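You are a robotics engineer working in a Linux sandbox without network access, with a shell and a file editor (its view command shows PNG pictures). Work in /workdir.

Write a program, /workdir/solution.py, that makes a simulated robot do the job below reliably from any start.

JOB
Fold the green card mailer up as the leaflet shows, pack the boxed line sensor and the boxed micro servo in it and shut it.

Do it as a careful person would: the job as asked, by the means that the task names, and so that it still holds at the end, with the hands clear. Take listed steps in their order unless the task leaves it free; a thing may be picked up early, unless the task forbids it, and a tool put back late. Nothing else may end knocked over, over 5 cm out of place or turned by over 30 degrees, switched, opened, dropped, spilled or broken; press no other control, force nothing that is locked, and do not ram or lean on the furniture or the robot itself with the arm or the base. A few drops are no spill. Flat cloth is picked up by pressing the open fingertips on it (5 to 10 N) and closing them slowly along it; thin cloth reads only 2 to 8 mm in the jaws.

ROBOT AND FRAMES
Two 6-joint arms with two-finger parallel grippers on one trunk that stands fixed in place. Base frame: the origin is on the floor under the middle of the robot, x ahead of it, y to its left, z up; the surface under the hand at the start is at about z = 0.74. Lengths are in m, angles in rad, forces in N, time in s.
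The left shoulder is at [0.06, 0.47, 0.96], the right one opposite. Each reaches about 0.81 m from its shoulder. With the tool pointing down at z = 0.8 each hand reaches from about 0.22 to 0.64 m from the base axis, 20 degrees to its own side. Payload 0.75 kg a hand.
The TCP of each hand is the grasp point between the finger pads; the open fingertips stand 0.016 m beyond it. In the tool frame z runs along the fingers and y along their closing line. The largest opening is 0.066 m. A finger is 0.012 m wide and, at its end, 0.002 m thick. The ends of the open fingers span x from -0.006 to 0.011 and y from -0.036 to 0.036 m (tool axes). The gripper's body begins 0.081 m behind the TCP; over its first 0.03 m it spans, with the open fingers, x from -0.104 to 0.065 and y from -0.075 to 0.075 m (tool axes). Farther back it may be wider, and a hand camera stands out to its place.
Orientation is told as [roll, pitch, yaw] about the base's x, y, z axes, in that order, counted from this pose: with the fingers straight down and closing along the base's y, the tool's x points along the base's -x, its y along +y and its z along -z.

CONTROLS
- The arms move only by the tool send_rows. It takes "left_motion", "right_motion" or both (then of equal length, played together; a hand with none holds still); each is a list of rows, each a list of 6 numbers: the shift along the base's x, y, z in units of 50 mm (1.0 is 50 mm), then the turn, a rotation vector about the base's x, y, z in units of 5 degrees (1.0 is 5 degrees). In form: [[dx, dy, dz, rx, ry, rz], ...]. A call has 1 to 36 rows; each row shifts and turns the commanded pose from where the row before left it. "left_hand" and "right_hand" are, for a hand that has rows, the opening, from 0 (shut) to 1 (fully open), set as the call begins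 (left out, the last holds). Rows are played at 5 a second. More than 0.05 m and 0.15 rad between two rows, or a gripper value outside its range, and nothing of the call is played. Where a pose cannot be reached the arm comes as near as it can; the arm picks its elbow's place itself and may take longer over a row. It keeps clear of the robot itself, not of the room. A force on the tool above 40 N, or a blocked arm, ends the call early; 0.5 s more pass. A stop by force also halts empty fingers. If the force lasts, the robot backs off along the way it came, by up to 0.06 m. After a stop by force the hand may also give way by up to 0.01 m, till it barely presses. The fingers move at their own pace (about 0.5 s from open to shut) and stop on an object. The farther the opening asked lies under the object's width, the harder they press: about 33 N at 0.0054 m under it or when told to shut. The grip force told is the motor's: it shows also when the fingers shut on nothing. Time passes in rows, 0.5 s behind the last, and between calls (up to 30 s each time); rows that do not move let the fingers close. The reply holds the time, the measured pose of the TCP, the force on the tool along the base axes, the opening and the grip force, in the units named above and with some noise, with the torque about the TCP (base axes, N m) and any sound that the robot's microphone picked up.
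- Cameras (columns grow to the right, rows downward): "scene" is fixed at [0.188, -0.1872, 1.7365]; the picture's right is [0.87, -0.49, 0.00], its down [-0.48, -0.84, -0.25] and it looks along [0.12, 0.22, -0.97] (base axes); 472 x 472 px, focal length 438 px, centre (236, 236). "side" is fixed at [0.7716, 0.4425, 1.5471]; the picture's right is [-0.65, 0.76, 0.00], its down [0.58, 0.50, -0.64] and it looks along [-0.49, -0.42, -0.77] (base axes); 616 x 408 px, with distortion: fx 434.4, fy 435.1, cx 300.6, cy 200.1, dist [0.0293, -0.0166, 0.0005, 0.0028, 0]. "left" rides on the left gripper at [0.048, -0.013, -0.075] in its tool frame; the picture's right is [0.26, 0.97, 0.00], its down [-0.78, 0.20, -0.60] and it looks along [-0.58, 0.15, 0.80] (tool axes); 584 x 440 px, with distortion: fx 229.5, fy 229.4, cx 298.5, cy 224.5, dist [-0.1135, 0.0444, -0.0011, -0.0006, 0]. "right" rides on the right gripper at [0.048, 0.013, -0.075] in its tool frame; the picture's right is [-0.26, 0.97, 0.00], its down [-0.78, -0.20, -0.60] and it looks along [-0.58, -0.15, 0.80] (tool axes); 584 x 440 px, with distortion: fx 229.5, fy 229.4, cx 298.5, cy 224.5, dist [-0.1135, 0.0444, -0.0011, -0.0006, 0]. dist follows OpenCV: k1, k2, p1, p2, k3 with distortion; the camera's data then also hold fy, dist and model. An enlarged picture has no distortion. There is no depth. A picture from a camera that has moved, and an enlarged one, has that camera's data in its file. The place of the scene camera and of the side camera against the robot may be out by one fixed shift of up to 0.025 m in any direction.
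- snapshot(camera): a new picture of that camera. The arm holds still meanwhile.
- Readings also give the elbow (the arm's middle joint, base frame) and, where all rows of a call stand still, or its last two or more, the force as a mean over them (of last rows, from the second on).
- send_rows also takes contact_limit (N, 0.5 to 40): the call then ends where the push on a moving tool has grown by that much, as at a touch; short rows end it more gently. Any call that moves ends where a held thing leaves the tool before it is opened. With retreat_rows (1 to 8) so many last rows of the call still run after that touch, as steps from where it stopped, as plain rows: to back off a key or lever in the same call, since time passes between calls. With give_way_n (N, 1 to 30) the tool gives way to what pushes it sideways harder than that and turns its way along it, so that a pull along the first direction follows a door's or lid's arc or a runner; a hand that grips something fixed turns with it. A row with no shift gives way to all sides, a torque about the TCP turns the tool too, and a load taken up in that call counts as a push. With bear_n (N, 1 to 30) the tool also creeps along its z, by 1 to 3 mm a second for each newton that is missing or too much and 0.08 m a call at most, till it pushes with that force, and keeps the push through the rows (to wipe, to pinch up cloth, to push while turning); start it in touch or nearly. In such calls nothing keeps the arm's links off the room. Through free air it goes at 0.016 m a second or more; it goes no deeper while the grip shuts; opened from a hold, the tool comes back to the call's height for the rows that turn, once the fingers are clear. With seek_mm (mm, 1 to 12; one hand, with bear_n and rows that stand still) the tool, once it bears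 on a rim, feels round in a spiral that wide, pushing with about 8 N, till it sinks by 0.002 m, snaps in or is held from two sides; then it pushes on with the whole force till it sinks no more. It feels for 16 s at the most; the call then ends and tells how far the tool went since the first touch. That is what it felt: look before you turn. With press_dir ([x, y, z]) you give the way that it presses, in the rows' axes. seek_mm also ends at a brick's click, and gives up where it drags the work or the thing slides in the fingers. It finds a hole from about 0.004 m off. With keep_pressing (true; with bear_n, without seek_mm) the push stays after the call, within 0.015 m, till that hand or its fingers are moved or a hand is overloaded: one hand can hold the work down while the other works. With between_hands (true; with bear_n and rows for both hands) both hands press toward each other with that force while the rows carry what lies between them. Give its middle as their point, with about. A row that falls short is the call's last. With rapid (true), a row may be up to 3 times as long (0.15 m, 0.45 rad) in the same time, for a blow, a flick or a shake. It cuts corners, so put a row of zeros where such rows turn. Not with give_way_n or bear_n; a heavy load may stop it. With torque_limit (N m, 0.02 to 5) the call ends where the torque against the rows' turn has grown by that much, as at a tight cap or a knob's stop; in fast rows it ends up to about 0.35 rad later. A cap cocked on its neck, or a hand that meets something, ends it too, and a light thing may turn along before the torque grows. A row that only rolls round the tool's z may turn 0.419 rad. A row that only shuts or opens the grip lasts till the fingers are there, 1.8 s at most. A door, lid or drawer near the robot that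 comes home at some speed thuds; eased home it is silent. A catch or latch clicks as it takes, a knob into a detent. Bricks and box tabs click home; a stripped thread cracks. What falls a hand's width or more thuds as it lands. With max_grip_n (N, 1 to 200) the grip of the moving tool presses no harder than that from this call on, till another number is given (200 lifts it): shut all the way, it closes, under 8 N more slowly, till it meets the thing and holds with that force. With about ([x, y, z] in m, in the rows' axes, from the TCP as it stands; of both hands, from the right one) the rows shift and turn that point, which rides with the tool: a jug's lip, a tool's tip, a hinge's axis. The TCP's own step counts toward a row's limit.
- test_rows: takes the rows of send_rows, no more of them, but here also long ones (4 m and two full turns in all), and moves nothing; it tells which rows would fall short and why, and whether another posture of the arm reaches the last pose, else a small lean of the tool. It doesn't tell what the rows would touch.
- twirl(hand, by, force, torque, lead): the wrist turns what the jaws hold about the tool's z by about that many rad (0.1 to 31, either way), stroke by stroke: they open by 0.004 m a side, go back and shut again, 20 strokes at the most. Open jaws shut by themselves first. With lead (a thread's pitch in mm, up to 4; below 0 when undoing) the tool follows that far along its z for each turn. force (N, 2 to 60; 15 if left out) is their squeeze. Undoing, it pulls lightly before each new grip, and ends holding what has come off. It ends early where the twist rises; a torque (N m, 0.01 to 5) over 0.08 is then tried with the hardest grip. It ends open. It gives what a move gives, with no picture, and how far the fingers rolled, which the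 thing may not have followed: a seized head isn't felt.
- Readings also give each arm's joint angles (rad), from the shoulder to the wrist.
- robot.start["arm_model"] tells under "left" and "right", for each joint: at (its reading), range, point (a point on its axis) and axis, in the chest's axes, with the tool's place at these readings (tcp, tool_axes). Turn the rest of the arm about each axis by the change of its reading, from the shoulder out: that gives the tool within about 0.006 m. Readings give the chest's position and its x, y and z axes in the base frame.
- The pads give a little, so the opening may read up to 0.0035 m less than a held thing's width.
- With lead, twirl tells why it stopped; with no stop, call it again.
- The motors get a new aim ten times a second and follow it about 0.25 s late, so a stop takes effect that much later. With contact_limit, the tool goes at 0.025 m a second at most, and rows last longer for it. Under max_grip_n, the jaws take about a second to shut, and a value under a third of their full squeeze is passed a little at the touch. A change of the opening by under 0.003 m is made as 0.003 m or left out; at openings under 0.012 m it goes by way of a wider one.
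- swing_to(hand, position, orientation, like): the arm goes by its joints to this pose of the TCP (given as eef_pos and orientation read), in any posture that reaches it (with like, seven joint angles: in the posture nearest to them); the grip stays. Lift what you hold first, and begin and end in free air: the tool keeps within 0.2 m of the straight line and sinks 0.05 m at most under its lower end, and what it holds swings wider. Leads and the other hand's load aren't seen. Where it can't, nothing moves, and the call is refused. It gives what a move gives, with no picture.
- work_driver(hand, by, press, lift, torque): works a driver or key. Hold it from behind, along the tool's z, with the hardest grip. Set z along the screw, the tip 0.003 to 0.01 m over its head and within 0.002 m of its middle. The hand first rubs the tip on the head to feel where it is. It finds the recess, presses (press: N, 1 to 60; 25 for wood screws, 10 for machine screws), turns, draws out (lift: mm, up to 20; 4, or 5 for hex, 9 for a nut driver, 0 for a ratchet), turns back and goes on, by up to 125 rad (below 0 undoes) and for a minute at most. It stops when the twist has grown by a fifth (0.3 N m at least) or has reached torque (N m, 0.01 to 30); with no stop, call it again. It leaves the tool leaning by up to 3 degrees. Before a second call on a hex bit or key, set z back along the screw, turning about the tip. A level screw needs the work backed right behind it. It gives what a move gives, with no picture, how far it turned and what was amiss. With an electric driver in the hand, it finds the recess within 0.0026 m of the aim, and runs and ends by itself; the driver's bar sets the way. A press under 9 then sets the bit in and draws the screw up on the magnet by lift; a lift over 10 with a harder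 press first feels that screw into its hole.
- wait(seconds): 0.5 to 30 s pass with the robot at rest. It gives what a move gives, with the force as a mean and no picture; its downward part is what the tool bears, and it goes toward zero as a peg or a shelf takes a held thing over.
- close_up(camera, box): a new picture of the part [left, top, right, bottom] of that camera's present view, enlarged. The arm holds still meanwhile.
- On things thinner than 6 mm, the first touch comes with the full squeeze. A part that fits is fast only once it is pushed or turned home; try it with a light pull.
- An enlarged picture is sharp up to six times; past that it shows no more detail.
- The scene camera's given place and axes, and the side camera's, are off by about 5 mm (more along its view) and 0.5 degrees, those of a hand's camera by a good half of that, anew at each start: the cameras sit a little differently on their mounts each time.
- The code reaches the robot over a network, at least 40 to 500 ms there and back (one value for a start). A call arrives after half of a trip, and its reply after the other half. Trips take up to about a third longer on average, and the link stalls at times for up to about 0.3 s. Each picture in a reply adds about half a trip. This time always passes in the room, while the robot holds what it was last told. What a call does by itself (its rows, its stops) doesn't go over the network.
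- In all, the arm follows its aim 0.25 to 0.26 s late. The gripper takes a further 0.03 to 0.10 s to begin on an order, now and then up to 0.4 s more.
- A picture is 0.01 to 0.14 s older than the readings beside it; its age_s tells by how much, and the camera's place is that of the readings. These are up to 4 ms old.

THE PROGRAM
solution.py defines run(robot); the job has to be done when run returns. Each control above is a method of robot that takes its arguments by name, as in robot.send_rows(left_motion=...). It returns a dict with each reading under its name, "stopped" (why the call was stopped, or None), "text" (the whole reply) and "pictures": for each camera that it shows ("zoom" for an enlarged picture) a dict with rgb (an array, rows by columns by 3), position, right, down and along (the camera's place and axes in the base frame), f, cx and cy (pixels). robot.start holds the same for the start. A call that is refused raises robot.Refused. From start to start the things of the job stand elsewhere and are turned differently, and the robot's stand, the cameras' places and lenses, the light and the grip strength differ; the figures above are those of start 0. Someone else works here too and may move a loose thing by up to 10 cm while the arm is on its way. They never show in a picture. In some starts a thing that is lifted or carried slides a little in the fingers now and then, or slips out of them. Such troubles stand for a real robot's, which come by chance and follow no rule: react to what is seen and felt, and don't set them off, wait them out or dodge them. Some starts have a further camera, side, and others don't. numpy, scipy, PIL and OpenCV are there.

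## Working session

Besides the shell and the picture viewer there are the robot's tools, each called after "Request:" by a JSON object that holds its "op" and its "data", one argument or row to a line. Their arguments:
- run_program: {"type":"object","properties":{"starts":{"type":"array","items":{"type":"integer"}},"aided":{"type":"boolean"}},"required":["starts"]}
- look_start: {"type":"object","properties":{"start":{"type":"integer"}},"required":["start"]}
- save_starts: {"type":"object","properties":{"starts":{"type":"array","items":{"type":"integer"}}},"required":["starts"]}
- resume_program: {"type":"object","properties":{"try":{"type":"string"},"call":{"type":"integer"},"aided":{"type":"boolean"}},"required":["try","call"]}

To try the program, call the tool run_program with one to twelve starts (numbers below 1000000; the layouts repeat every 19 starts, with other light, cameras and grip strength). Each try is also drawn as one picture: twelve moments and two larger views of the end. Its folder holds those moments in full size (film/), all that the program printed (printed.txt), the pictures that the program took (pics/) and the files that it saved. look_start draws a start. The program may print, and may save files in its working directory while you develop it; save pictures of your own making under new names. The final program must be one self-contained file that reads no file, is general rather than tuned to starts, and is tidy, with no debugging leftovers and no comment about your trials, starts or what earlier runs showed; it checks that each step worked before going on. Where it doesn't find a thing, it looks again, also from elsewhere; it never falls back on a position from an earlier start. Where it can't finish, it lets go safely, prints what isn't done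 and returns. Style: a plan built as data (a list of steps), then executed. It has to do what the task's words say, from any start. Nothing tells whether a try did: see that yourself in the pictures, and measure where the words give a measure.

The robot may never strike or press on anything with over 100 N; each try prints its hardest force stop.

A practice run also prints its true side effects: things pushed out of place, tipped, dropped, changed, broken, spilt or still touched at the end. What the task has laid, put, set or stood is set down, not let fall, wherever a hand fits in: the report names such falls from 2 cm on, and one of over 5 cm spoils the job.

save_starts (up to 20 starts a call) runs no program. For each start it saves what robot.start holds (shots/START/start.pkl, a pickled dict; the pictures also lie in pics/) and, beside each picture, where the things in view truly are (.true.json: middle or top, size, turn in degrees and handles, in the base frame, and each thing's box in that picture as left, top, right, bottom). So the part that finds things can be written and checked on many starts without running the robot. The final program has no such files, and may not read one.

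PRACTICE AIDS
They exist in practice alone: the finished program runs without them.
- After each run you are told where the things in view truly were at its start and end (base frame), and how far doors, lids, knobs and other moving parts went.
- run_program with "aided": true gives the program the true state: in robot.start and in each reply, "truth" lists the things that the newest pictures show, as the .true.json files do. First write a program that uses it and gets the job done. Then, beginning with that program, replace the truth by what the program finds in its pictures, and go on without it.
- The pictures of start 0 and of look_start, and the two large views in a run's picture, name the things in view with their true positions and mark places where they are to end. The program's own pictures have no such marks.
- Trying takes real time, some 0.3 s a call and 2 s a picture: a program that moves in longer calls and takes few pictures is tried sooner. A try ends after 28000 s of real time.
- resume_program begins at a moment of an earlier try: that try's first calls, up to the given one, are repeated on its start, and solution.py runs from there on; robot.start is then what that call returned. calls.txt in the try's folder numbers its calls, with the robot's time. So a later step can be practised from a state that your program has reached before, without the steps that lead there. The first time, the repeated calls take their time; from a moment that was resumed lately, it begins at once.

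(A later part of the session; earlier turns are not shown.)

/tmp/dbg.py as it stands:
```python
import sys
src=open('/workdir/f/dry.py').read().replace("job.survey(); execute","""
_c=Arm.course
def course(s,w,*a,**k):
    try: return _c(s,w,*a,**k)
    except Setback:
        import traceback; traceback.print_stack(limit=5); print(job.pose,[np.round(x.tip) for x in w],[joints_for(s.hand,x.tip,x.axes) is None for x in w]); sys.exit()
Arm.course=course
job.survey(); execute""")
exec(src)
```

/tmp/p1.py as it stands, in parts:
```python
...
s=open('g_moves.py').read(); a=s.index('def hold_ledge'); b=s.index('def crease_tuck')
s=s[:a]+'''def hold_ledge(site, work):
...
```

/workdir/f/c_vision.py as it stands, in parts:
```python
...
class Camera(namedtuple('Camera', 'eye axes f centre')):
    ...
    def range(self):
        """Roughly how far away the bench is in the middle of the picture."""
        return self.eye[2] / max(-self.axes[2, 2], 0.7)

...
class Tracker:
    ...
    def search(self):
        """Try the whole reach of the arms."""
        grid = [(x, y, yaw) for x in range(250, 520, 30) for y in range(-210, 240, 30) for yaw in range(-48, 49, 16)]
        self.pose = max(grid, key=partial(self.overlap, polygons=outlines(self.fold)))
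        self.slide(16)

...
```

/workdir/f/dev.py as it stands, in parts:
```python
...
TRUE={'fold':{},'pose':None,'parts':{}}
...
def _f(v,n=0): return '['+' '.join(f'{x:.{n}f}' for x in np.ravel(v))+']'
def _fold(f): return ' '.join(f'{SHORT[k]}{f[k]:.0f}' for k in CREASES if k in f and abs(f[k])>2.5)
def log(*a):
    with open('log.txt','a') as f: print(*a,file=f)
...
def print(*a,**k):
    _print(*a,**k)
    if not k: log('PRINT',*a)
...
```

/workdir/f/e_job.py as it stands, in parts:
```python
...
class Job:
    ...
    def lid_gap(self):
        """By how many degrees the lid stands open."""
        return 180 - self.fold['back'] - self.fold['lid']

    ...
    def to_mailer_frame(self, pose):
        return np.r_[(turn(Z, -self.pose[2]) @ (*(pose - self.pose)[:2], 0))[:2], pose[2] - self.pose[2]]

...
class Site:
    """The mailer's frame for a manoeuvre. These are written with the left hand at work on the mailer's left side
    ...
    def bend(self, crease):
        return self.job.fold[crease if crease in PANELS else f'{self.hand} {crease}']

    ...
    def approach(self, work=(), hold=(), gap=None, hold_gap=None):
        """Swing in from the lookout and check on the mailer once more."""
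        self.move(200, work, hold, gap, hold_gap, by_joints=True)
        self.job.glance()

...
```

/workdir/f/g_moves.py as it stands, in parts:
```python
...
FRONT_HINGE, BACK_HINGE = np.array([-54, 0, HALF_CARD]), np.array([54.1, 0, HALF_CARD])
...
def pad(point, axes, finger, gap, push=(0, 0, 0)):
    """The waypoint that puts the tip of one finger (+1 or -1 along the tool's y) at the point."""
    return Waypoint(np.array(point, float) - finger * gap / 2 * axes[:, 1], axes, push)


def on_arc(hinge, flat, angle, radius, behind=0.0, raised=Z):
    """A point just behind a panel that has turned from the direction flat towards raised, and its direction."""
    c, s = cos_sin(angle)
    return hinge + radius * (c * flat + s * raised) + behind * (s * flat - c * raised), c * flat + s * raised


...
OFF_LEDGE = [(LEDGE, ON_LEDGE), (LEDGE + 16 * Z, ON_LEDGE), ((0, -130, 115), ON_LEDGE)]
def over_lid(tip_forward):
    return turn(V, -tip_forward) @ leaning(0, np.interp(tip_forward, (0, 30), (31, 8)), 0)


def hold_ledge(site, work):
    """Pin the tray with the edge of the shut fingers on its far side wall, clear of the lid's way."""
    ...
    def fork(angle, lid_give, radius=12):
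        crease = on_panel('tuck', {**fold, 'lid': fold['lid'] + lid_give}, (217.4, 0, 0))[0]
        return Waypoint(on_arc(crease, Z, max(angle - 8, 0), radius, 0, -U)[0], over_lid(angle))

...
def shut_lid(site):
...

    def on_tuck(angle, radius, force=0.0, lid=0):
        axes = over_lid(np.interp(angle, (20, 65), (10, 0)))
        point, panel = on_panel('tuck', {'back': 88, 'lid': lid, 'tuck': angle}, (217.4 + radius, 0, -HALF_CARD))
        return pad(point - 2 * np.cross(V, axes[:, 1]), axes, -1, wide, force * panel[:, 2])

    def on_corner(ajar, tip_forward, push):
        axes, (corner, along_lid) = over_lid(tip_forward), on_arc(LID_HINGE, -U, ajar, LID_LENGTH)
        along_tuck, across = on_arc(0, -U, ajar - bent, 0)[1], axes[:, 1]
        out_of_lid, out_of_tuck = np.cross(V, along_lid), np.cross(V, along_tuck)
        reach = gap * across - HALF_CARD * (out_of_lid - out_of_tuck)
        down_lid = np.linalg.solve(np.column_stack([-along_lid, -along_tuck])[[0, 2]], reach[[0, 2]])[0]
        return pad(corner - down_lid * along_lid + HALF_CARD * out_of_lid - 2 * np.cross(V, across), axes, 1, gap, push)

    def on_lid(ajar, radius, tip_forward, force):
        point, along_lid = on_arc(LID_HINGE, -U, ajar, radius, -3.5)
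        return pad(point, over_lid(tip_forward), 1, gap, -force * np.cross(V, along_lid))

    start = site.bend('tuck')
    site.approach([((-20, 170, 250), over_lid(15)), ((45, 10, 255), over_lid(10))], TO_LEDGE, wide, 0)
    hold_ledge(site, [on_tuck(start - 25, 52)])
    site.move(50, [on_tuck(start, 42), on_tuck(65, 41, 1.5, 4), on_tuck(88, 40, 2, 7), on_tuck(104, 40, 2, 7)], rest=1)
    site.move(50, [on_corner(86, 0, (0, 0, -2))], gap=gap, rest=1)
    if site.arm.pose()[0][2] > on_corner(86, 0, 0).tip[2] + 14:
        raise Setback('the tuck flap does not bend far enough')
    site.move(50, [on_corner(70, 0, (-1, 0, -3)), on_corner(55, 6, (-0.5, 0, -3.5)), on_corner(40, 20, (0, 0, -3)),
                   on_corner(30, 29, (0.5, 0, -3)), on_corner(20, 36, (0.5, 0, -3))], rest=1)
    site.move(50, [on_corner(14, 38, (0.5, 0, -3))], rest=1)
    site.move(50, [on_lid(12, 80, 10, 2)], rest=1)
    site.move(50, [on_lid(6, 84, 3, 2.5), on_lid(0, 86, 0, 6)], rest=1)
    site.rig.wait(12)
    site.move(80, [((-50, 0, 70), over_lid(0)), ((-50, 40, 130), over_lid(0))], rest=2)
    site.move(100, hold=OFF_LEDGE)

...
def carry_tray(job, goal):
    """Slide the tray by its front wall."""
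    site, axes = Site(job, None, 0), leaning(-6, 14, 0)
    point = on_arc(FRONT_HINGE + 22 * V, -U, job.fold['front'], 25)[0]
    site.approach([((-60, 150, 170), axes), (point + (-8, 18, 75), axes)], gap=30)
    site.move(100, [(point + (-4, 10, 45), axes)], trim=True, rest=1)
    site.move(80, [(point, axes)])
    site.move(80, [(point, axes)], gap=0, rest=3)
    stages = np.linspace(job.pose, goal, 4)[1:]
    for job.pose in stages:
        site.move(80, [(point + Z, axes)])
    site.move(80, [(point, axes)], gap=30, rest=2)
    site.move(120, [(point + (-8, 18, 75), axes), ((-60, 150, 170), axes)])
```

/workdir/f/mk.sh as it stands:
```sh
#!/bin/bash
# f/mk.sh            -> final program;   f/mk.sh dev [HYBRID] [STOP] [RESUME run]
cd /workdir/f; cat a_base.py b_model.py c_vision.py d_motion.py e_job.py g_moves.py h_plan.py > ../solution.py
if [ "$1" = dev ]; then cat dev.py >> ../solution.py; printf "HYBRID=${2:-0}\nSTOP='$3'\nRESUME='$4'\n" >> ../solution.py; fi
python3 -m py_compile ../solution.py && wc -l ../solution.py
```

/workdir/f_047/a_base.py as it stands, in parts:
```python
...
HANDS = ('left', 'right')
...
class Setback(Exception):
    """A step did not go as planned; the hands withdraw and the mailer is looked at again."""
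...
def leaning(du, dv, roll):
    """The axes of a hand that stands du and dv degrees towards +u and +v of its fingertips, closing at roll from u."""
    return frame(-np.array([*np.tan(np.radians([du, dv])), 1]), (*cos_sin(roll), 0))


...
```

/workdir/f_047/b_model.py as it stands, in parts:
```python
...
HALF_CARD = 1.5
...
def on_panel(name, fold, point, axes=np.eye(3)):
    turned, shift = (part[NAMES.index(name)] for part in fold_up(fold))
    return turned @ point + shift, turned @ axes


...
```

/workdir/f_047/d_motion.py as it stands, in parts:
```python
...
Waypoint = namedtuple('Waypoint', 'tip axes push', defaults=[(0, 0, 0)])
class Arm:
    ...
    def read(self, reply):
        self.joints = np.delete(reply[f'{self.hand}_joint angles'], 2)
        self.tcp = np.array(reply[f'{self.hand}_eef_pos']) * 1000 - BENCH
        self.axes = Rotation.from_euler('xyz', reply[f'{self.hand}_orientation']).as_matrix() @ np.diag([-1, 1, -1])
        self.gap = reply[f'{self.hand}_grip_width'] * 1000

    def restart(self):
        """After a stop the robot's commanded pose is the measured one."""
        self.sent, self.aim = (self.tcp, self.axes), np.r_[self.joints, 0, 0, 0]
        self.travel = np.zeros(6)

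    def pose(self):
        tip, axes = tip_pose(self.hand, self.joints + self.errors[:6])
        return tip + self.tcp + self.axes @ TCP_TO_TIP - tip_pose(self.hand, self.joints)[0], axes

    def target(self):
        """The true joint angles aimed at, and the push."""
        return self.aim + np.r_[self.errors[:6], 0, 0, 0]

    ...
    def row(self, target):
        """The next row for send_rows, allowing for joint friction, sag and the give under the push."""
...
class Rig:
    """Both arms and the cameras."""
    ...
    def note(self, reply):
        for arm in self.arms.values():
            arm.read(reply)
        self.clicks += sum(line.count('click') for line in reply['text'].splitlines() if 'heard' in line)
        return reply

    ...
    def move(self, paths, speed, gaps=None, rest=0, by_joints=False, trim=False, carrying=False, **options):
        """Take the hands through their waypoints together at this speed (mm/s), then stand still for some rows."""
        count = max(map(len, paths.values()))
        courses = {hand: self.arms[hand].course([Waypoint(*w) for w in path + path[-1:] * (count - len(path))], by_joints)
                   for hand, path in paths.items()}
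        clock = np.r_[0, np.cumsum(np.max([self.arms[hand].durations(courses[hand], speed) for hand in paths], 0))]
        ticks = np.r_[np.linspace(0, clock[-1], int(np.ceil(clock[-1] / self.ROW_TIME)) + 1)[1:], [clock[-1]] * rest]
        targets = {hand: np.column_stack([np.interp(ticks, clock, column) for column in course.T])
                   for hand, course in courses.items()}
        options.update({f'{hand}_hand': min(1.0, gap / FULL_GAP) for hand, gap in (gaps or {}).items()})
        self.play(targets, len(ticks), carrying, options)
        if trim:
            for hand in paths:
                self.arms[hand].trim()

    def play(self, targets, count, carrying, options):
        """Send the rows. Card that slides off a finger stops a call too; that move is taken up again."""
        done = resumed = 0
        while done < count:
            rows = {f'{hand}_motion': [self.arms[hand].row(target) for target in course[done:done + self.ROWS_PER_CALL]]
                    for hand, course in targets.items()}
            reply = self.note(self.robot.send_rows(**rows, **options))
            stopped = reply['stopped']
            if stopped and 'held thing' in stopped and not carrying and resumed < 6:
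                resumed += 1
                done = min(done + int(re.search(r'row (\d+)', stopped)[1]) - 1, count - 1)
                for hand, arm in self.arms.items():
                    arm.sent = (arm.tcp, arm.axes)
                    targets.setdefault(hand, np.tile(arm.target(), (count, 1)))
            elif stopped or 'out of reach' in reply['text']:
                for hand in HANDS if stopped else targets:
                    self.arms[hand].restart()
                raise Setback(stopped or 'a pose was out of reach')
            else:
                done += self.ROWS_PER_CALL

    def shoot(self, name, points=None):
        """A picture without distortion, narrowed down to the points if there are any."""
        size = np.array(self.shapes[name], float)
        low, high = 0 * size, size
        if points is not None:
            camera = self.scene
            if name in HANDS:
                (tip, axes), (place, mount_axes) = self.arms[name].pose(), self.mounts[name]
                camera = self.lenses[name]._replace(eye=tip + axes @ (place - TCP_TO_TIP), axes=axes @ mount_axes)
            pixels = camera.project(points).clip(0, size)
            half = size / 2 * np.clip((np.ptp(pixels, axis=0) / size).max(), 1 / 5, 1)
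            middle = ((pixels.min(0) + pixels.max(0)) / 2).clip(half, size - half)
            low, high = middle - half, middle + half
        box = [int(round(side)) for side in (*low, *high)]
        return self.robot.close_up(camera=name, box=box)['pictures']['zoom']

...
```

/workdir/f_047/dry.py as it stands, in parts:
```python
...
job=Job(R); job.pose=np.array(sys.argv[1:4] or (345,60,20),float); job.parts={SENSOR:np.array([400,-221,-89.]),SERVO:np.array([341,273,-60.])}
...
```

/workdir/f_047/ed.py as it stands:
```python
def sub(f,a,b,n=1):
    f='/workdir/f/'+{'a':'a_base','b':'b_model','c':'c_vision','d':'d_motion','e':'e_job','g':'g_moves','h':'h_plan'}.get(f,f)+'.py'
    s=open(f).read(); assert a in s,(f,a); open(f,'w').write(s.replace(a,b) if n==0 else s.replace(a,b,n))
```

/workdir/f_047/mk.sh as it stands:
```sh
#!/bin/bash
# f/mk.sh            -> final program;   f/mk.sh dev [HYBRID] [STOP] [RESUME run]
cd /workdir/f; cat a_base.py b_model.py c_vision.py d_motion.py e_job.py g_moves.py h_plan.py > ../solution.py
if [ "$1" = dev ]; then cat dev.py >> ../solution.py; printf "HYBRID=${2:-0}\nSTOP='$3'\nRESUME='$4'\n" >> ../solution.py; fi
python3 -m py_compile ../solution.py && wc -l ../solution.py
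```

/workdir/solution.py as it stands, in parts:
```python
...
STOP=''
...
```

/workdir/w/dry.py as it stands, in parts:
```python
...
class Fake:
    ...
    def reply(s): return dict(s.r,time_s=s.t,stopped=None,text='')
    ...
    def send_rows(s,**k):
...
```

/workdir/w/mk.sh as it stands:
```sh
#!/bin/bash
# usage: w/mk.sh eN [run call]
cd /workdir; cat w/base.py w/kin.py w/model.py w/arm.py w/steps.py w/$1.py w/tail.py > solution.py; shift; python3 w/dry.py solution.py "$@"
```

```bash
cd /workdir/f; cat > /tmp/e1.py <<'EOF'
from ed import sub
sub('g','''    def fork(angle, lid_give, radius=12):
        crease = on_panel('tuck', {**fold, 'lid': fold['lid'] + lid_give}, (217.4, 0, 0))[0]
        return Waypoint(on_arc(crease, Z, max(angle - 8, 0), radius, 0, -U)[0], over_lid(angle))
''','''    def fork(angle, radius=12):
        return Waypoint(on_arc(crease, Z, max(angle - 8, 0), radius, 0, -U)[0], over_lid(angle))

    def upper_finger(angle, force):
        return pad(on_arc(crease, Z, angle, 32, HALF_CARD, -U)[0], over_lid(88), 1, 24, -force * Z)
''')
sub('g','''    fold = site.job.fold
    edge = on_panel('tuck', fold, (271, 0, 0))[0]
''','''    fold = site.job.fold
    edge = on_panel('tuck', fold, (271, 0, 0))[0]
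    crease = on_panel('tuck', {**fold, 'lid': 87 - fold['back']}, (217.4, 0, 0))[0]
''')
sub('g','''    site.move(80, [fork(0, 0)])
    site.move(50, [fork(0, 0), fork(12, 1), fork(40, 5)], gap=7, rest=1)
    site.move(80, [fork(65, 5), fork(88, 4)], rest=3)
    site.move(100, [fork(65, 3), fork(40, 1)])
    site.move(100, [fork(40, 1, 70)], gap=24, rest=1)
    site.move(150, [fork(40, 1, 85), ((-20, 150, 240), over_lid(20))], OFF_LEDGE)
''','''    site.move(80, [fork(0)])
    site.move(50, [fork(0), fork(12), fork(40)], gap=7, rest=1)
    site.move(80, [fork(65), fork(88)], rest=1)
    site.move(50, [upper_finger(80, 0), upper_finger(95, 2), upper_finger(108, 3)], gap=24, rest=10)
    site.move(80, [upper_finger(80, 0), fork(62, 30), fork(58, 70)], rest=1)
    site.move(150, [fork(55, 85), ((-20, 150, 240), over_lid(20))], OFF_LEDGE)
''')
EOF
PYTHONPATH=. python3 /tmp/e1.py
cat >> dev.py <<'EOF'
FINE=os.path.exists('/workdir/FINE') and open('/workdir/FINE').read().split()
_note=Rig.note
def _fine(s,reply):
    r=_note(s,reply); names=[]; fr=sys._getframe(1)
    while fr: names.append(fr.f_code.co_name); fr=fr.f_back
    Rig.ROWS_PER_CALL=36
    if FINE and any(n in names for n in FINE) and 'approach' not in names:
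        o='      .'
        for h,arm in s.arms.items():
            tip=arm.pose()[0]; o+=f" {h[0]}{_f(np.r_[JOB.to_mailer_frame(tip)[:2],tip[2]])}F{_f(reply[h+'_wrist_force'])}"
        log(o,f"M{_f(TRUE['pose'])}/{TRUE['tilt']}",_fold({k:TRUE['fold'][k] for k in('back','lid','tuck') if k in TRUE['fold']}),(reply['stopped'] or '')[:18])
    return r
Rig.note=_fine
EOF
python3 - <<'EOF'
import sys; sys.path.insert(0,'/workdir/f')
exec(open('/workdir/f/a_base.py').read()); exec(open('/workdir/f/b_model.py').read()); exec(open('/workdir/f/d_motion.py').read()); exec(open('/workdir/f/g_moves.py').read())
print(over_lid(88).round(2)); print(over_lid(0).round(2)); print(on_arc(0*Z,Z,90,32,1,-U))
EOF
```

```text
[[ 0.14  0.03  0.99]
 [ 0.99  0.   -0.14]
 [-0.    1.   -0.03]]
[[ 0.    1.    0.  ]
 [ 0.86  0.   -0.52]
 [-0.52  0.   -0.86]]
(array([-32.,   0.,   1.]), array([-1.000000e+00,  0.000000e+00,  6.123234e-17]))
```

```bash
cd /workdir/f; echo "crease_tuck" > ../FINE; ./mk.sh dev 0 '' '048'; python3 /tmp/dbg.py 349 2 1 2>&1 | tail -8; python3 margins.py tuck 2>&1 | tail -12
```

```text
1771 ../solution.py
    set_front_wall:147 lrail-lid=7
    set_wing:365 lrail-left wing=8
sim time 906
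sim time 906
== crease the tuck flap 26
 x 365  0.10plate416  0.10plate416 |  0.10plate416  0.10plate416 |  0.10plate416  0.10plate416
 x 380  0.10plate416  0.10plate416 |  0.10plate416  0.10plate416 |  0.10plate416  0.10plate416
 x 395  0.11plate416  0.11plate416 |  0.11plate416  0.11plate416 |  0.11plate416  0.10J3   411
 x 410  0.11plate416  0.11plate416 |  0.11plate416  0.11plate416 |  0.11plate416 -1.00reach411
```

Request:
{"op": "resume_program", "data": {
  "try": "048_start27",
  "call": 381,
  "aided": true
}}

```text
start 27: the program ran to its end; ended at 928 s after 53 calls; force stops 0; side effects: none; picture: runs/052_start27/film.png
truly, at the start (base frame, m): green card mailer middle [0.338, 0.054, 0.741], turned -65.0 degrees; boxed line sensor middle [0.378, -0.289, 0.748], turned -98.0 degrees; green card mailer inside top [0.341, 0.056, 0.743], turned -65.0 degrees; boxed micro servo middle [0.392, 0.313, 0.748], turned -119.0 degrees; green card mailer left outer wall middle [0.285, 0.165, 0.741], turned to -0.0 degrees (shut 90.0, open 0.0); green card mailer left wall top middle [0.271, 0.195, 0.741], turned to 0.0 degrees (shut 90.0, open 0.0); green card mailer left back ear middle [0.363, 0.192, 0.741], turned to 0.0 degrees (shut 90.0, open 0.0); green card mailer left inner wall middle [0.257, 0.224, 0.741], turned to 0.0 degrees (shut 90.0, open 0.0); green card mailer left front ear middle [0.215, 0.121, 0.741], turned to -0.0 degrees (shut 90.0, open 0.0); green card mailer right front ear middle [0.312, -0.084, 0.741], turned to -0.0 degrees (shut 90.0, open 0.0); green card mailer back wall middle [0.413, 0.09, 0.741], turned to -0.0 degrees (shut 90.0, open 0.0); green card mailer left lid wing middle [0.444,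 0.218, 0.741], turned to 0.0 degrees (shut 90.0, open 0.0); green card mailer front wall middle [0.263, 0.018, 0.741], turned to 0.0 degrees (shut 90.0, open 0.0); green card mailer right outer wall middle [0.39, -0.057, 0.741], turned to -0.0 degrees (shut 90.0, open 0.0); green card mailer right wall top middle [0.404, -0.087, 0.741], turned to 0.0 degrees (shut 90.0, open 0.0); green card mailer lid middle [0.487, 0.125, 0.741], turned to -0.0 degrees (shut 90.0, open 0.0)
truly, at the end (base frame, m): green card mailer middle [0.383, 0.003, 0.741], turned -88.0 degrees; boxed line sensor middle [0.391, -0.029, 0.751], turned 1.0 degrees; green card mailer inside top [0.387, 0.003, 0.743], turned -88.0 degrees; boxed micro servo middle [0.389, 0.042, 0.751], turned -179.0 degrees; green card mailer left wall top middle [0.381, 0.093, 0.801], turned to 81.4 degrees (shut 90.0, open 0.0); green card mailer right wall top middle [0.386, -0.087, 0.801], turned to 81.5 degrees (shut 90.0, open 0.0); green card mailer left outer wall middle [0.381, 0.096, 0.771], turned to 89.6 degrees (shut 90.0, open 0.0); green card mailer left front ear middle [0.349, 0.092, 0.771], turned to 89.5 degrees (shut 90.0, open 0.0); green card mailer left inner wall middle [0.381, 0.089, 0.773], turned to 97.8 degrees (shut 90.0, open 0.0); green card mailer left lid wing middle [0.382, 0.084, 0.777], turned to 93.4 degrees (shut 90.0, open 0.0); green card mailer right front ear middle [0.354, -0.088, 0.771], turned to 89.7 degrees (shut 90.0, open 0.0); green card mailer right outer wall middle [0.386, -0.09, 0.771], turned to 89.6 degrees (shut 90.0, open 0.0); green card mailer right inner wall middle [0.386, -0.083, 0.773], turned to 97.8 degrees (shut 90.0, open 0.0); green card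 mailer right lid wing middle [0.386, -0.078, 0.777], turned to 92.9 degrees (shut 90.0, open 0.0); green card mailer right back ear middle [0.416, -0.086, 0.769], turned to 89.5 degrees (shut 90.0, open 0.0); green card mailer lid middle [0.384, 0.003, 0.798], turned to 91.2 degrees (shut 90.0, open 0.0)
truly, parts that move: green card mailer left outer wall turns from 90 (shut) to 0 (open) degrees: -0 at the start, -0 to 89.6 on the way, 89.6 at the end; green card mailer left wall top turns from 90 (shut) to 0 (open) degrees: 0 at the start, 0 to 81.4 on the way, 81.4 at the end; green card mailer left back ear turns from 90 (shut) to 0 (open) degrees: 0 at the start, 0 to 0 on the way, 0 at the end; green card mailer left inner wall turns from 90 (shut) to 0 (open) degrees: 0 at the start, 0 to 97.9 on the way, 97.8 at the end; green card mailer left front ear turns from 90 (shut) to 0 (open) degrees: -0 at the start, -0 to 89.5 on the way, 89.5 at the end; green card mailer right front ear turns from 90 (shut) to 0 (open) degrees: -0 at the start, -0 to 90 on the way, 89.7 at the end; green card mailer back wall turns from 90 (shut) to 0 (open) degrees: -0 at the start, -0 to 91.3 on the way, 91.3 at the end; green card mailer left lid wing turns from 90 (shut) to 0 (open) degrees: 0 at the start, 0 to 93.5 on the way, 93.4 at the end
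The mailer is folded, packed and shut.
t 927.0 {'square the mailer up': 3}
```

```bash
cd /workdir; d=$(ls -d runs/*_start27 | tail -1); awk '/STEP crease the tuck/{p=1} p' $d/log.txt | grep -v -e to_lookout -e packed -e carry_tray -e "crease_tuck:" | head -40 | cut -c1-170 | sed -e 's/Lo90.*|/|/' -e 's/stopped in row/STOP/'
```

```text
STEP crease the tuck flap 0
      . l[61 -3 234]F[-0 1 1] r[-0 -89 81]F[-2 -1 2] M[394 8 -2]/0 B90 
  840 hold_ledge:1380 l[61 -3 234]e[1 -3 1]F[-0 1 1]g59 r[-0 -89 81]e[-0 0 -2]F[-2 -1 2]g0 M[394 8 -2] F87 B90 
      . l[61 -3 233]F[0 0 -0] r[0 -89 75]F[-2 -2 2] M[394 8 -2]/0 B90 
  841 hold_ledge:1381 r[0 -89 75]e[0 0 0]F[-2 -2 2]g0 M[394 8 -2] F87 B90 
      . l[61 -3 233]F[-1 -0 0] r[5 -89 68]F[-1 -2 13] M[394 8 -2]/0 B90 
  843 hold_ledge:1382 r[5 -89 68]e[5 1 1]F[-1 -2 13]g0 M[394 8 -2] F87 B90 
      . l[58 -1 178]F[1 -1 1] r[5 -89 68]F[-0 -2 13] M[394 8 -2]/0 B90 
      . l[48 -3 173]F[-2 2 0] r[6 -89 69]F[-1 -1 1] M[396 8 -2]/0 B90 lid4 tk25 STOP 8 (
      . l[50 -2 173]F[-0 1 -0] r[10 -88 66]F[-1 -2 12] M[402 12 -3]/1 B90 lid6 tk23 
      . l[46 -1 170]F[-1 4 2] r[9 -88 66]F[-1 -2 14] M[402 13 -3]/0 B90 lid5 tk73 
      . l[30 -2 155]F[-2 6 7] r[9 -87 66]F[-1 -1 12] M[402 13 -3]/0 B91 lid12 tk71 
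      . l[6 -2 217]F[1 -2 -1] r[9 -87 66]F[-0 -2 12] M[402 13 -3]/0 B91 tk38 
      . l[-16 147 250]F[3 -2 0] r[6 -128 115]F[2 1 -3] M[402 13 -3]/0 B91 tk38 
864.4 SURVEY [400.9 11.9 -2.7] q0.82 F87 B92 tk38 | dpose[-1.1 -1.1 0.3] 
882.4 SURVEY [382.1 1.3 1.5] q0.84 F87 B92 tk37 | dpose[-0.9 -1.7 -0.5] 
STEP shut the lid 0
  888 shut_lid:1431 l[47 9 256]e[2 -1 1]F[-4 5 -2]g61 r[3 -109 113]e[3 1 -2]F[-2 -2 2]g0 M[383 3 2] F87 B91 
  889 hold_ledge:1380 l[85 -2 225]e[3 -1 2]F[-5 5 -2]g61 r[4 -88 81]e[3 2 -2]F[-1 -2 2]g0 M[383 3 2] F87 B91 
  890 hold_ledge:1381 r[1 -88 74]e[1 2 -1]F[-3 -2 2]g0 M[383 3 2] F87 B91 
  892 hold_ledge:1382 r[3 -88 68]e[3 2 1]F[-1 -3 13]g0 M[383 3 2] F87 B91 
  895 shut_lid:1433 l[42 0 164]e[2 0 9]F[-1 2 8]g61 M[383 3 2] F87 B91 lid10 tk92 
  896 shut_lid:1434 l[34 -1 151]e[-1 -1 4]F[1 -2 5]g39 M[383 3 2] F87 B91 lid4 tk119 
  900 shut_lid:1437 l[-26 -3 76]e[-4 -3 1]F[-2 0 4]g40 M[383 3 2] F87 B91 lid67 tk118 
  901 shut_lid:1439 l[-27 -3 69]e[-5 -3 1]F[-3 -0 4]g40 M[383 3 2] F87 B91 lid73 tk116 
  904 shut_lid:1440 l[-35 1 79]e[3 1 2]F[1 -0 1]g40 M[383 3 2] F87 B91 lid74 tk100 STOP 7 (left hand): the held thing left the tool; the commanded pose is now t
  906 shut_lid:1441 l[-43 0 62]e[4 0 -2]F[-1 1 8]g39 M[383 3 2] F87 B91 lid91 tk88 
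  918 shut_lid:1442 M[383 3 2] F87 B91 lid91 tk88 
  921 shut_lid:1443 l[-48 37 130]e[2 -3 -0]F[3 -4 -1]g39 M[383 3 2] F87 B91 lid91 tk88 
  923 shut_lid:1444 r[4 -131 117]e[4 -1 2]F[2 1 -3]g0 M[383 3 2] F87 B91 lid91 tk88 
927.0 SURVEY [382.2 1.5 1.5] q0.90 F88 B91 lid90 tk86 | dpose[-0.8 -1.5 -0.5] Lw:93/65
PRINT t 927.0 {'square the mailer up': 3}
```

```bash
cd /workdir/f; cat > /tmp/e1.py <<'EOF'
from ed import sub
sub('d','''        self.play(targets, len(ticks), carrying, options)''','''        self.play(targets, carrying, options)''')
s=open('d_motion.py').read(); a=s.index('    def play(self'); b=s.index('    def shoot(')
s=s[:a]+'''    def play(self, targets, carrying, options):
        """Send the rows. Card that slides off a finger stops a call too, and with it the other hand's push;
        the push is then built up again before the move goes on."""
        rest, resumed = list(range(max(map(len, targets.values())))), 0
        while rest:
            rows = {f'{hand}_motion': [self.arms[hand].row(target) for target in course[rest[:self.ROWS_PER_CALL]]]
                    for hand, course in targets.items()}
            reply = self.note(self.robot.send_rows(**rows, **options))
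            stopped = reply['stopped']
            if stopped and 'held thing' in stopped and not carrying and resumed < 6:
                resumed += 1
                rest = rest[np.clip(int(re.search(r'row (\\d+)', stopped)[1]) - 2, 0, len(rest) - 1):]
                rest = rest[:1] * 3 + rest
                for hand, arm in self.arms.items():
                    arm.sent = (arm.tcp, arm.axes)
                    targets.setdefault(hand, np.tile(arm.target(), (rest[-1] + 1, 1)))
            elif stopped or 'out of reach' in reply['text']:
                for hand in HANDS if stopped else targets:
                    self.arms[hand].restart()
                raise Setback(stopped or 'a pose was out of reach')
            else:
                rest = rest[self.ROWS_PER_CALL:]

'''+s[b:]
open('d_motion.py','w').write(s)
sub('g','''
    def upper_finger(angle, force):
        return pad(on_arc(crease, Z, angle, 32, HALF_CARD, -U)[0], over_lid(88), 1, 24, -force * Z)
''','')
sub('g','''    site.move(80, [fork(65), fork(88)], rest=1)
    site.move(50, [upper_finger(80, 0), upper_finger(95, 2), upper_finger(108, 3)], gap=24, rest=10)
    site.move(80, [upper_finger(80, 0), fork(62, 30), fork(58, 70)], rest=1)
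    site.move(150, [fork(55, 85), ((-20, 150, 240), over_lid(20))], OFF_LEDGE)
''','''    site.move(60, [fork(65), fork(88)], rest=10)
    site.move(100, [fork(65), fork(44)])
    site.move(100, [fork(44, 70)], gap=24, rest=1)
    site.move(150, [fork(44, 85), ((-20, 150, 240), over_lid(20))], OFF_LEDGE)
''')
sub('g','''    def on_tuck(angle, radius, force=0.0, lid=0):
        axes = over_lid(np.interp(angle, (20, 65), (10, 0)))
        point, panel = on_panel('tuck', {'back': 88, 'lid': lid, 'tuck': angle}, (217.4 + radius, 0, -HALF_CARD))
''','''    def on_tuck(angle, radius, force=0.0, lid_give=0):
        axes = over_lid(np.interp(angle, (20, 65), (10, 0)))
        fold = {'back': 91 if lid_give else site.bend('back'), 'lid': site.bend('lid') + lid_give, 'tuck': angle}
        point, panel = on_panel('tuck', fold, (217.4 + radius, 0, -HALF_CARD))
''')
sub('g','''    hold_ledge(site, [on_tuck(start - 25, 52)])
    site.move(50, [on_tuck(start, 42), on_tuck(65, 41, 1.5, 4), on_tuck(88, 40, 2, 7), on_tuck(104, 40, 2, 7)], rest=1)
    site.move(50, [on_corner(86, 0, (0, 0, -2))], gap=gap, rest=1)
    if site.arm.pose()[0][2] > on_corner(86, 0, 0).tip[2] + 14:
        raise Setback('the tuck flap does not bend far enough')
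''','''    hold_ledge(site, [on_tuck(start - 25, 50)])
    site.move(50, [on_tuck(start, 43), on_tuck(68, 42, 1.5, 6), on_tuck(88, 41, 2, 7), on_tuck(104, 40, 2, 6)], rest=1)
    corner = on_corner(min(site.job.lid_gap(), 90) - 5, 0, (0, 0, -2))
    site.move(50, [corner], gap=gap, rest=1)
    if site.arm.pose()[0][2] > corner.tip[2] + 12:
        site.move(80, [on_tuck(88, 40, 0, 4), on_tuck(start - 25, 50), ((45, 10, 255), over_lid(10))], gap=wide)
        site.move(100, hold=OFF_LEDGE)
        raise Setback('the tuck flap does not bend far enough')
''')
sub('g','''    site, axes = Site(job, None, 0), leaning(-6, 14, 0)
    point = on_arc(FRONT_HINGE + 22 * V, -U, job.fold['front'], 25)[0]
    site.approach([((-60, 150, 170), axes), (point + (-8, 18, 75), axes)], gap=30)
    site.move(100, [(point + (-4, 10, 45), axes)], trim=True, rest=1)
''','''    overhang = np.clip(20 - on_panel('tuck', job.fold, (271, 0, 0))[0][0], 0, 30)
    site, axes = Site(job, None, 0), leaning(-6 - overhang / 4, 14, 0)
    point = on_arc(FRONT_HINGE + 22 * V, -U, job.fold['front'], 25)[0]
    above = [((-60 - overhang, 150, 170), axes), (point + (-8 - overhang / 2, 18, 75), axes)]
    site.approach(above, gap=30)
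    site.move(100, [(point + (-4, 10, 45), axes)], trim=True, rest=1)
''')
sub('g','''    site.move(120, [(point + (-8, 18, 75), axes), ((-60, 150, 170), axes)])''','''    site.move(120, above[::-1])''')
EOF
PYTHONPATH=. python3 /tmp/e1.py; ./mk.sh dev 0 '' '048'; python3 /tmp/dbg.py 349 2 1 2>&1 | tail -4; python3 margins.py lid 2>&1 | tail -12; sed -n '1,45p' b_model.py
```

```text
1776 ../solution.py
  File "<string>", line 62, in <module>
  File "e_job", line 46, in to_lookout
  File "d_motion", line 130, in move
TypeError: play() missing 1 required positional argument: 'options'
Traceback (most recent call last):
  File "/workdir/f/margins.py", line 18, in <module>
    exec(src)
    ~~~~^^^^^
  File "<string>", line 75, in <module>
  File "e_job", line 46, in to_lookout
  File "d_motion", line 130, in move
TypeError: play() missing 1 required positional argument: 'options'
# ---------------------------------------------------------------------------------------------------- the mailer

HALF_CARD = 1.5
Panel = namedtuple('Panel', 'parent hinge axis outline')


def blank():
    """The panels of the flat blank, each after the panel it hangs on."""
    def whole(half):
        return half + [(u, -v) for u, v in reversed(half)]

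    notch = [(-113.4 + 11 * c, 11.2 * s) for c, s in map(cos_sin, (15, 45, 70, 90))]
    ear = [(57.6, 89.9), (57.6, 135.8), (61.8, 140.3), (95.5, 140.2), (109.8, 115), (111.2, 89.9)]
    wing = [(116.5, 81.85), (117.7, 90.7), (121.6, 99.2), (128, 107.6), (137, 116.3), (149, 125.1), (160.8, 132.3),
            (193.5, 132.3), (212.2, 81.85)]
    tuck = [(217.4, 77.7), (249, 77.7), (257.2, 76), (264.8, 70.9), (269.2, 64.1), (270.9, 55.8)]
    panels = {'base': (None, 0 * U, U, whole([(-54, 93.3), (54.1, 93.3)])),
              'front': ('base', -54 * U, V, whole(notch + [(-113.4, 91.2), (-54, 91.2)])),
              'back': ('base', 54.1 * U, -V, whole([(54.1, 91.2), (114.3, 91.2)])),
              'lid': ('back', 113 * U, -V, whole([(113, 83.3), (218.8, 83.3)])),
              'tuck': ('lid', 217.4 * U, -V, whole(tuck))}
    for side, sign in SIGN.items():
        for name, parent, hinge, outline in (
                ('outer', 'base', 93.3, [(-55.6, 93.3), (-55.6, 153.8), (55.6, 153.8), (55.6, 93.3)]),
                ('top', f'{side} outer', 152.3, [(-51.5, 152.3), (-51.5, 159.2), (51.5, 159.2), (51.5, 152.3)]),
                ('inner', f'{side} top', 159.15, [(-51.4, 159.2), (-48.4, 216.9), (48.4, 216.9), (51.4, 159.2)]),
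                ('front ear', 'front', 89.9, [(-u, v) for u, v in ear]),
                ('back ear', 'back', 89.9, ear),
                ('wing', 'lid', 81.85, wing)):
            panels[f'{side} {name}'] = (parent, sign * hinge * V, sign * U, [(u, sign * v) for u, v in outline])
    return {name: Panel(parent, hinge, axis, np.array([(u, v, 0.0) for u, v in outline]))
            for name, (parent, hinge, axis, outline) in panels.items()}


PANELS = blank()
NAMES = list(PANELS)
CREASES = NAMES[1:]
CORNERS = np.vstack([panel.outline for panel in PANELS.values()])
CORNER_OWNER = np.repeat(np.arange(len(NAMES)), [len(panel.outline) for panel in PANELS.values()])
CORNER_SPLITS = np.flatnonzero(np.diff(CORNER_OWNER)) + 1
CHART_ORIGIN, CHART_SCALE = np.array([-130, -230]), 2


def chart():
    """A raster of the flat blank that tells which panel lies where (-1: none)."""
```

```bash
cd /workdir/f; grep -n "play" dry.py margins.py /tmp/dbg.py | cut -c1-220
```

```text
dry.py:20:def play(s,targets,count,carrying,options):
dry.py:28:Rig.play=play; Rig.wait=lambda s,t:T.__setitem__(0,T[0]+t); Job.glance=lambda s:None; Job.follow=lambda s,b:None; Rig.look=lambda *a:None
```

```bash
cd /workdir/f; sed -i 's/^def play(s,targets,count,carrying,options):/def play(s,targets,carrying,options):\n    count=max(map(len,targets.values()))/' dry.py; python3 /tmp/dbg.py 349 2 1 2>&1 | tail -6; python3 margins.py lid 2>&1 | tail -12; echo shut_lid > ../FINE; rm ../FINE
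```

```text
    set_front_wall:147 lrail-lid=7
    set_wing:365 lrail-left wing=8
sim time 905
sim time 905
== shut the lid 25
 x 365  0.11plate452  0.11plate452 |  0.11plate452  0.11plate452 |  0.11plate452  0.11plate452
 x 380  0.19plate452  0.18plate452 |  0.19plate452  0.18plate452 |  0.19plate452  0.17J6   457
 x 395  0.26plate452  0.24J6   457 |  0.26plate452  0.22J6   457 |  0.26plate452  0.09J3   394
 x 410  0.34plate452  0.28J6   457 |  0.34plate452  0.16J3   394 |  0.19J3   394 -1.00reach394
```

Request:
{"op": "resume_program", "data": {
  "try": "048_start31",
  "call": 364,
  "aided": true
}}

```text
start 31: the program ran to its end; ended at 810 s after 40 calls; force stops 0; side effects: none; picture: runs/053_start31/film.png
truly, at the start (base frame, m): green card mailer middle [0.307, 0.132, 0.741], turned -58.0 degrees; boxed line sensor middle [0.408, -0.254, 0.748], turned -80.0 degrees; green card mailer inside top [0.31, 0.134, 0.743], turned -58.0 degrees; boxed micro servo middle [0.392, 0.397, 0.748], turned -97.0 degrees; green card mailer right front ear middle [0.298, -0.008, 0.741], turned to -0.0 degrees (shut 90.0, open 0.0); green card mailer right inner wall middle [0.407, -0.027, 0.741], turned to 0.0 degrees (shut 90.0, open 0.0); green card mailer right wall top middle [0.39, 0.0, 0.741], turned to 0.0 degrees (shut 90.0, open 0.0); green card mailer right outer wall middle [0.373, 0.028, 0.741], turned to -0.0 degrees (shut 90.0, open 0.0); green card mailer left lid wing middle [0.391, 0.308, 0.741], turned to 0.0 degrees (shut 90.0, open 0.0); green card mailer left back ear middle [0.315, 0.272, 0.741], turned to 0.0 degrees (shut 90.0, open 0.0); green card mailer right back ear middle [0.437, 0.08, 0.741], turned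 to 0.0 degrees (shut 90.0, open 0.0); green card mailer front wall middle [0.236, 0.087, 0.741], turned to 0.0 degrees (shut 90.0, open 0.0); green card mailer lid middle [0.446, 0.22, 0.741], turned to -0.0 degrees (shut 90.0, open 0.0); green card mailer back wall middle [0.377, 0.176, 0.741], turned to -0.0 degrees (shut 90.0, open 0.0); green card mailer left outer wall middle [0.241, 0.235, 0.741], turned to -0.0 degrees (shut 90.0, open 0.0); green card mailer left wall top middle [0.223, 0.263, 0.741], turned to 0.0 degrees (shut 90.0, open 0.0)
truly, at the end (base frame, m): green card mailer middle [0.392, 0.009, 0.741], turned -92.0 degrees; boxed line sensor middle [0.395, -0.025, 0.751], turned -1.0 degrees; green card mailer inside top [0.396, 0.008, 0.743], turned -92.0 degrees; boxed micro servo middle [0.4, 0.045, 0.751], turned 179.0 degrees; green card mailer left wall top middle [0.394, 0.099, 0.801], turned to 81.3 degrees (shut 90.0, open 0.0); green card mailer right wall top middle [0.389, -0.082, 0.801], turned to 84.2 degrees (shut 90.0, open 0.0); green card mailer left front ear middle [0.362, 0.1, 0.771], turned to 89.4 degrees (shut 90.0, open 0.0); green card mailer left outer wall middle [0.394, 0.102, 0.771], turned to 89.6 degrees (shut 90.0, open 0.0); green card mailer left inner wall middle [0.394, 0.095, 0.773], turned to 97.9 degrees (shut 90.0, open 0.0); green card mailer left lid wing middle [0.395, 0.089, 0.777], turned to 93.6 degrees (shut 90.0, open 0.0); green card mailer right front ear middle [0.357, -0.08, 0.771], turned to 89.6 degrees (shut 90.0, open 0.0); green card mailer right outer wall middle [0.389, -0.085, 0.771], turned to 89.5 degrees (shut 90.0, open 0.0); green card mailer right inner wall middle [0.389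, -0.078, 0.772], turned to 95.1 degrees (shut 90.0, open 0.0); green card mailer right lid wing middle [0.39, -0.071, 0.777], turned to 95.1 degrees (shut 90.0, open 0.0); green card mailer right back ear middle [0.419, -0.082, 0.769], turned to 89.5 degrees (shut 90.0, open 0.0); green card mailer lid middle [0.392, 0.009, 0.798], turned to 91.2 degrees (shut 90.0, open 0.0)
truly, parts that move: green card mailer right front ear turns from 90 (shut) to 0 (open) degrees: -0 at the start, -0 to 90.1 on the way, 89.6 at the end; green card mailer right inner wall turns from 90 (shut) to 0 (open) degrees: 0 at the start, 0 to 98.4 on the way, 95.1 at the end; green card mailer right wall top turns from 90 (shut) to 0 (open) degrees: 0 at the start, 0 to 84.2 on the way, 84.2 at the end; green card mailer right outer wall turns from 90 (shut) to 0 (open) degrees: -0 at the start, -0 to 90.4 on the way, 89.5 at the end; green card mailer left lid wing turns from 90 (shut) to 0 (open) degrees: 0 at the start, 0 to 93.7 on the way, 93.6 at the end; green card mailer left back ear turns from 90 (shut) to 0 (open) degrees: 0 at the start, 0 to 0 on the way, 0 at the end; green card mailer right back ear turns from 90 (shut) to 0 (open) degrees: 0 at the start, 0 to 90.1 on the way, 89.5 at the end; green card mailer front wall turns from 90 (shut) to 0 (open) degrees: 0 at the start, 0 to 85.9 on the way, 85.8 at the end
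The mailer is folded, packed and shut.
t 809.9 {'square the mailer up': 2}
```

```bash
cd /workdir; cat > lg.sh <<'EOF'
#!/bin/bash
# lg.sh RUN_START 'from pattern' N [exclude pattern]
awk "/$2/{p=1} p" runs/$1/log.txt | grep -v -e to_lookout -e '   packed' -e "${4:-carry_tray}" | head -${3:-30} | sed -e 's/Lo9[0-9].*|/|/' -e 's/stopped in row \([0-9]*\) (\([lr]\)[a-z]* hand): the held thing.*/HT\1\2/' -e 's/stopped in row/STOP/' | cut -c1-190
EOF
chmod +x lg.sh; ./lg.sh $(ls runs | grep _start31 | tail -1) 'STEP crease the tuck' 36
```

```text
STEP crease the tuck flap 0
  741 crease_tuck:1398 l[61 11 258]e[2 1 -1]F[-5 4 -2]g60 r[4 -111 114]e[4 -1 -1]F[-4 -1 3]g0 M[391 8 -1] F86 B90 
  742 hold_ledge:1382 l[61 -1 232]e[1 -1 -0]F[0 -0 1]g60 r[2 -87 84]e[2 3 1]F[-2 -1 2]g0 M[391 8 -1] F86 B90 
  744 hold_ledge:1383 r[1 -88 75]e[1 2 0]F[-1 -1 2]g0 M[391 8 -1] F86 B90 
  746 hold_ledge:1384 r[4 -89 69]e[4 1 2]F[-0 -3 16]g0 M[391 8 -1] F86 B90 
  747 crease_tuck:1400 l[59 -0 177]e[0 -0 0]F[2 -1 1]g60 M[391 8 -1] F86 B90 
  749 crease_tuck:1401 l[49 -4 175]e[-4 -4 0]F[-2 2 3]g8 M[391 8 -1]/1 F86 B90 tk25 
  755 crease_tuck:1402 l[43 -2 169]e[-4 -2 2]F[-2 4 1]g8 M[391 8 -2] F86 B90 lid3 tk74 HT16l
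  759 crease_tuck:1403 l[51 -1 176]e[-0 -1 2]F[-2 0 -2]g7 M[392 8 -2] F86 B90 tk38 HT7l
  761 crease_tuck:1404 l[19 -2 230]e[1 -2 9]F[3 -5 0]g24 M[392 8 -2] F86 B90 tk38 
  763 crease_tuck:1405 l[-20 146 252]e[-0 -4 12]F[3 -3 0]g24 r[7 -132 111]e[7 -3 -4]F[2 0 -3]g0 M[392 8 -2] F86 B90 tk38 
767.0 SURVEY [393.7 7.6 -1.6] q0.87 F86 B91 lid-4 tk39 | dpose[1.7 -0.4 0.4] 
STEP shut the lid 0
  772 shut_lid:1431 l[43 9 263]e[-2 -1 8]F[-4 5 -2]g62 r[3 -114 109]e[3 -4 -6]F[-2 -1 2]g0 M[392 8 -2] F86 B90 
  773 hold_ledge:1382 l[80 -0 227]e[-1 -0 6]F[-6 5 -1]g62 r[2 -91 77]e[2 -1 -6]F[-1 -1 2]g0 M[392 8 -2] F86 B90 
  774 hold_ledge:1383 r[1 -90 73]e[1 -1 -2]F[-2 -2 2]g0 M[392 8 -2] F86 B90 
  776 hold_ledge:1384 r[5 -87 69]e[5 2 2]F[-2 -3 15]g0 M[392 8 -2] F86 B90 
  779 shut_lid:1433 l[43 -1 167]e[2 -1 11]F[-1 0 7]g62 M[392 8 -2] F86 B90 lid8 tk87 
  780 shut_lid:1435 l[35 -1 157]e[2 -1 11]F[3 -3 5]g40 M[392 8 -2] F86 B90 lid7 tk109 
  783 shut_lid:1440 l[-25 -5 78]e[-4 -5 3]F[-4 0 5]g40 M[392 8 -2] F86 B91 lid64 tk121 
  784 shut_lid:1442 l[-25 -5 71]e[-3 -4 4]F[-2 0 5]g40 M[392 8 -2] F86 B91 lid69 tk121 
  788 shut_lid:1443 l[-36 -2 85]e[1 -2 8]F[-1 3 1]g39 M[392 8 -2] F86 B91 lid69 tk101 HT7l
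  789 shut_lid:1444 l[-45 1 61]e[2 1 -3]F[3 -2 4]g39 M[392 8 -2] F86 B91 lid91 tk88 
  802 shut_lid:1445 M[392 9 -2] F86 B91 lid91 tk88 
  804 shut_lid:1446 l[-48 36 133]e[2 -4 3]F[4 -3 -1]g39 M[392 9 -2] F86 B91 lid91 tk88 
  806 shut_lid:1447 r[2 -129 115]e[3 1 -0]F[2 2 -3]g0 M[392 9 -2] F86 B91 lid91 tk88 
809.9 SURVEY [393.7 7.7 -1.6] q0.85 F86 B92 lid92 tk85 | dpose[1.7 -1.3 0.4] 
PRINT The mailer is folded, packed and shut.
PRINT t 809.9 {'square the mailer up': 2}
```

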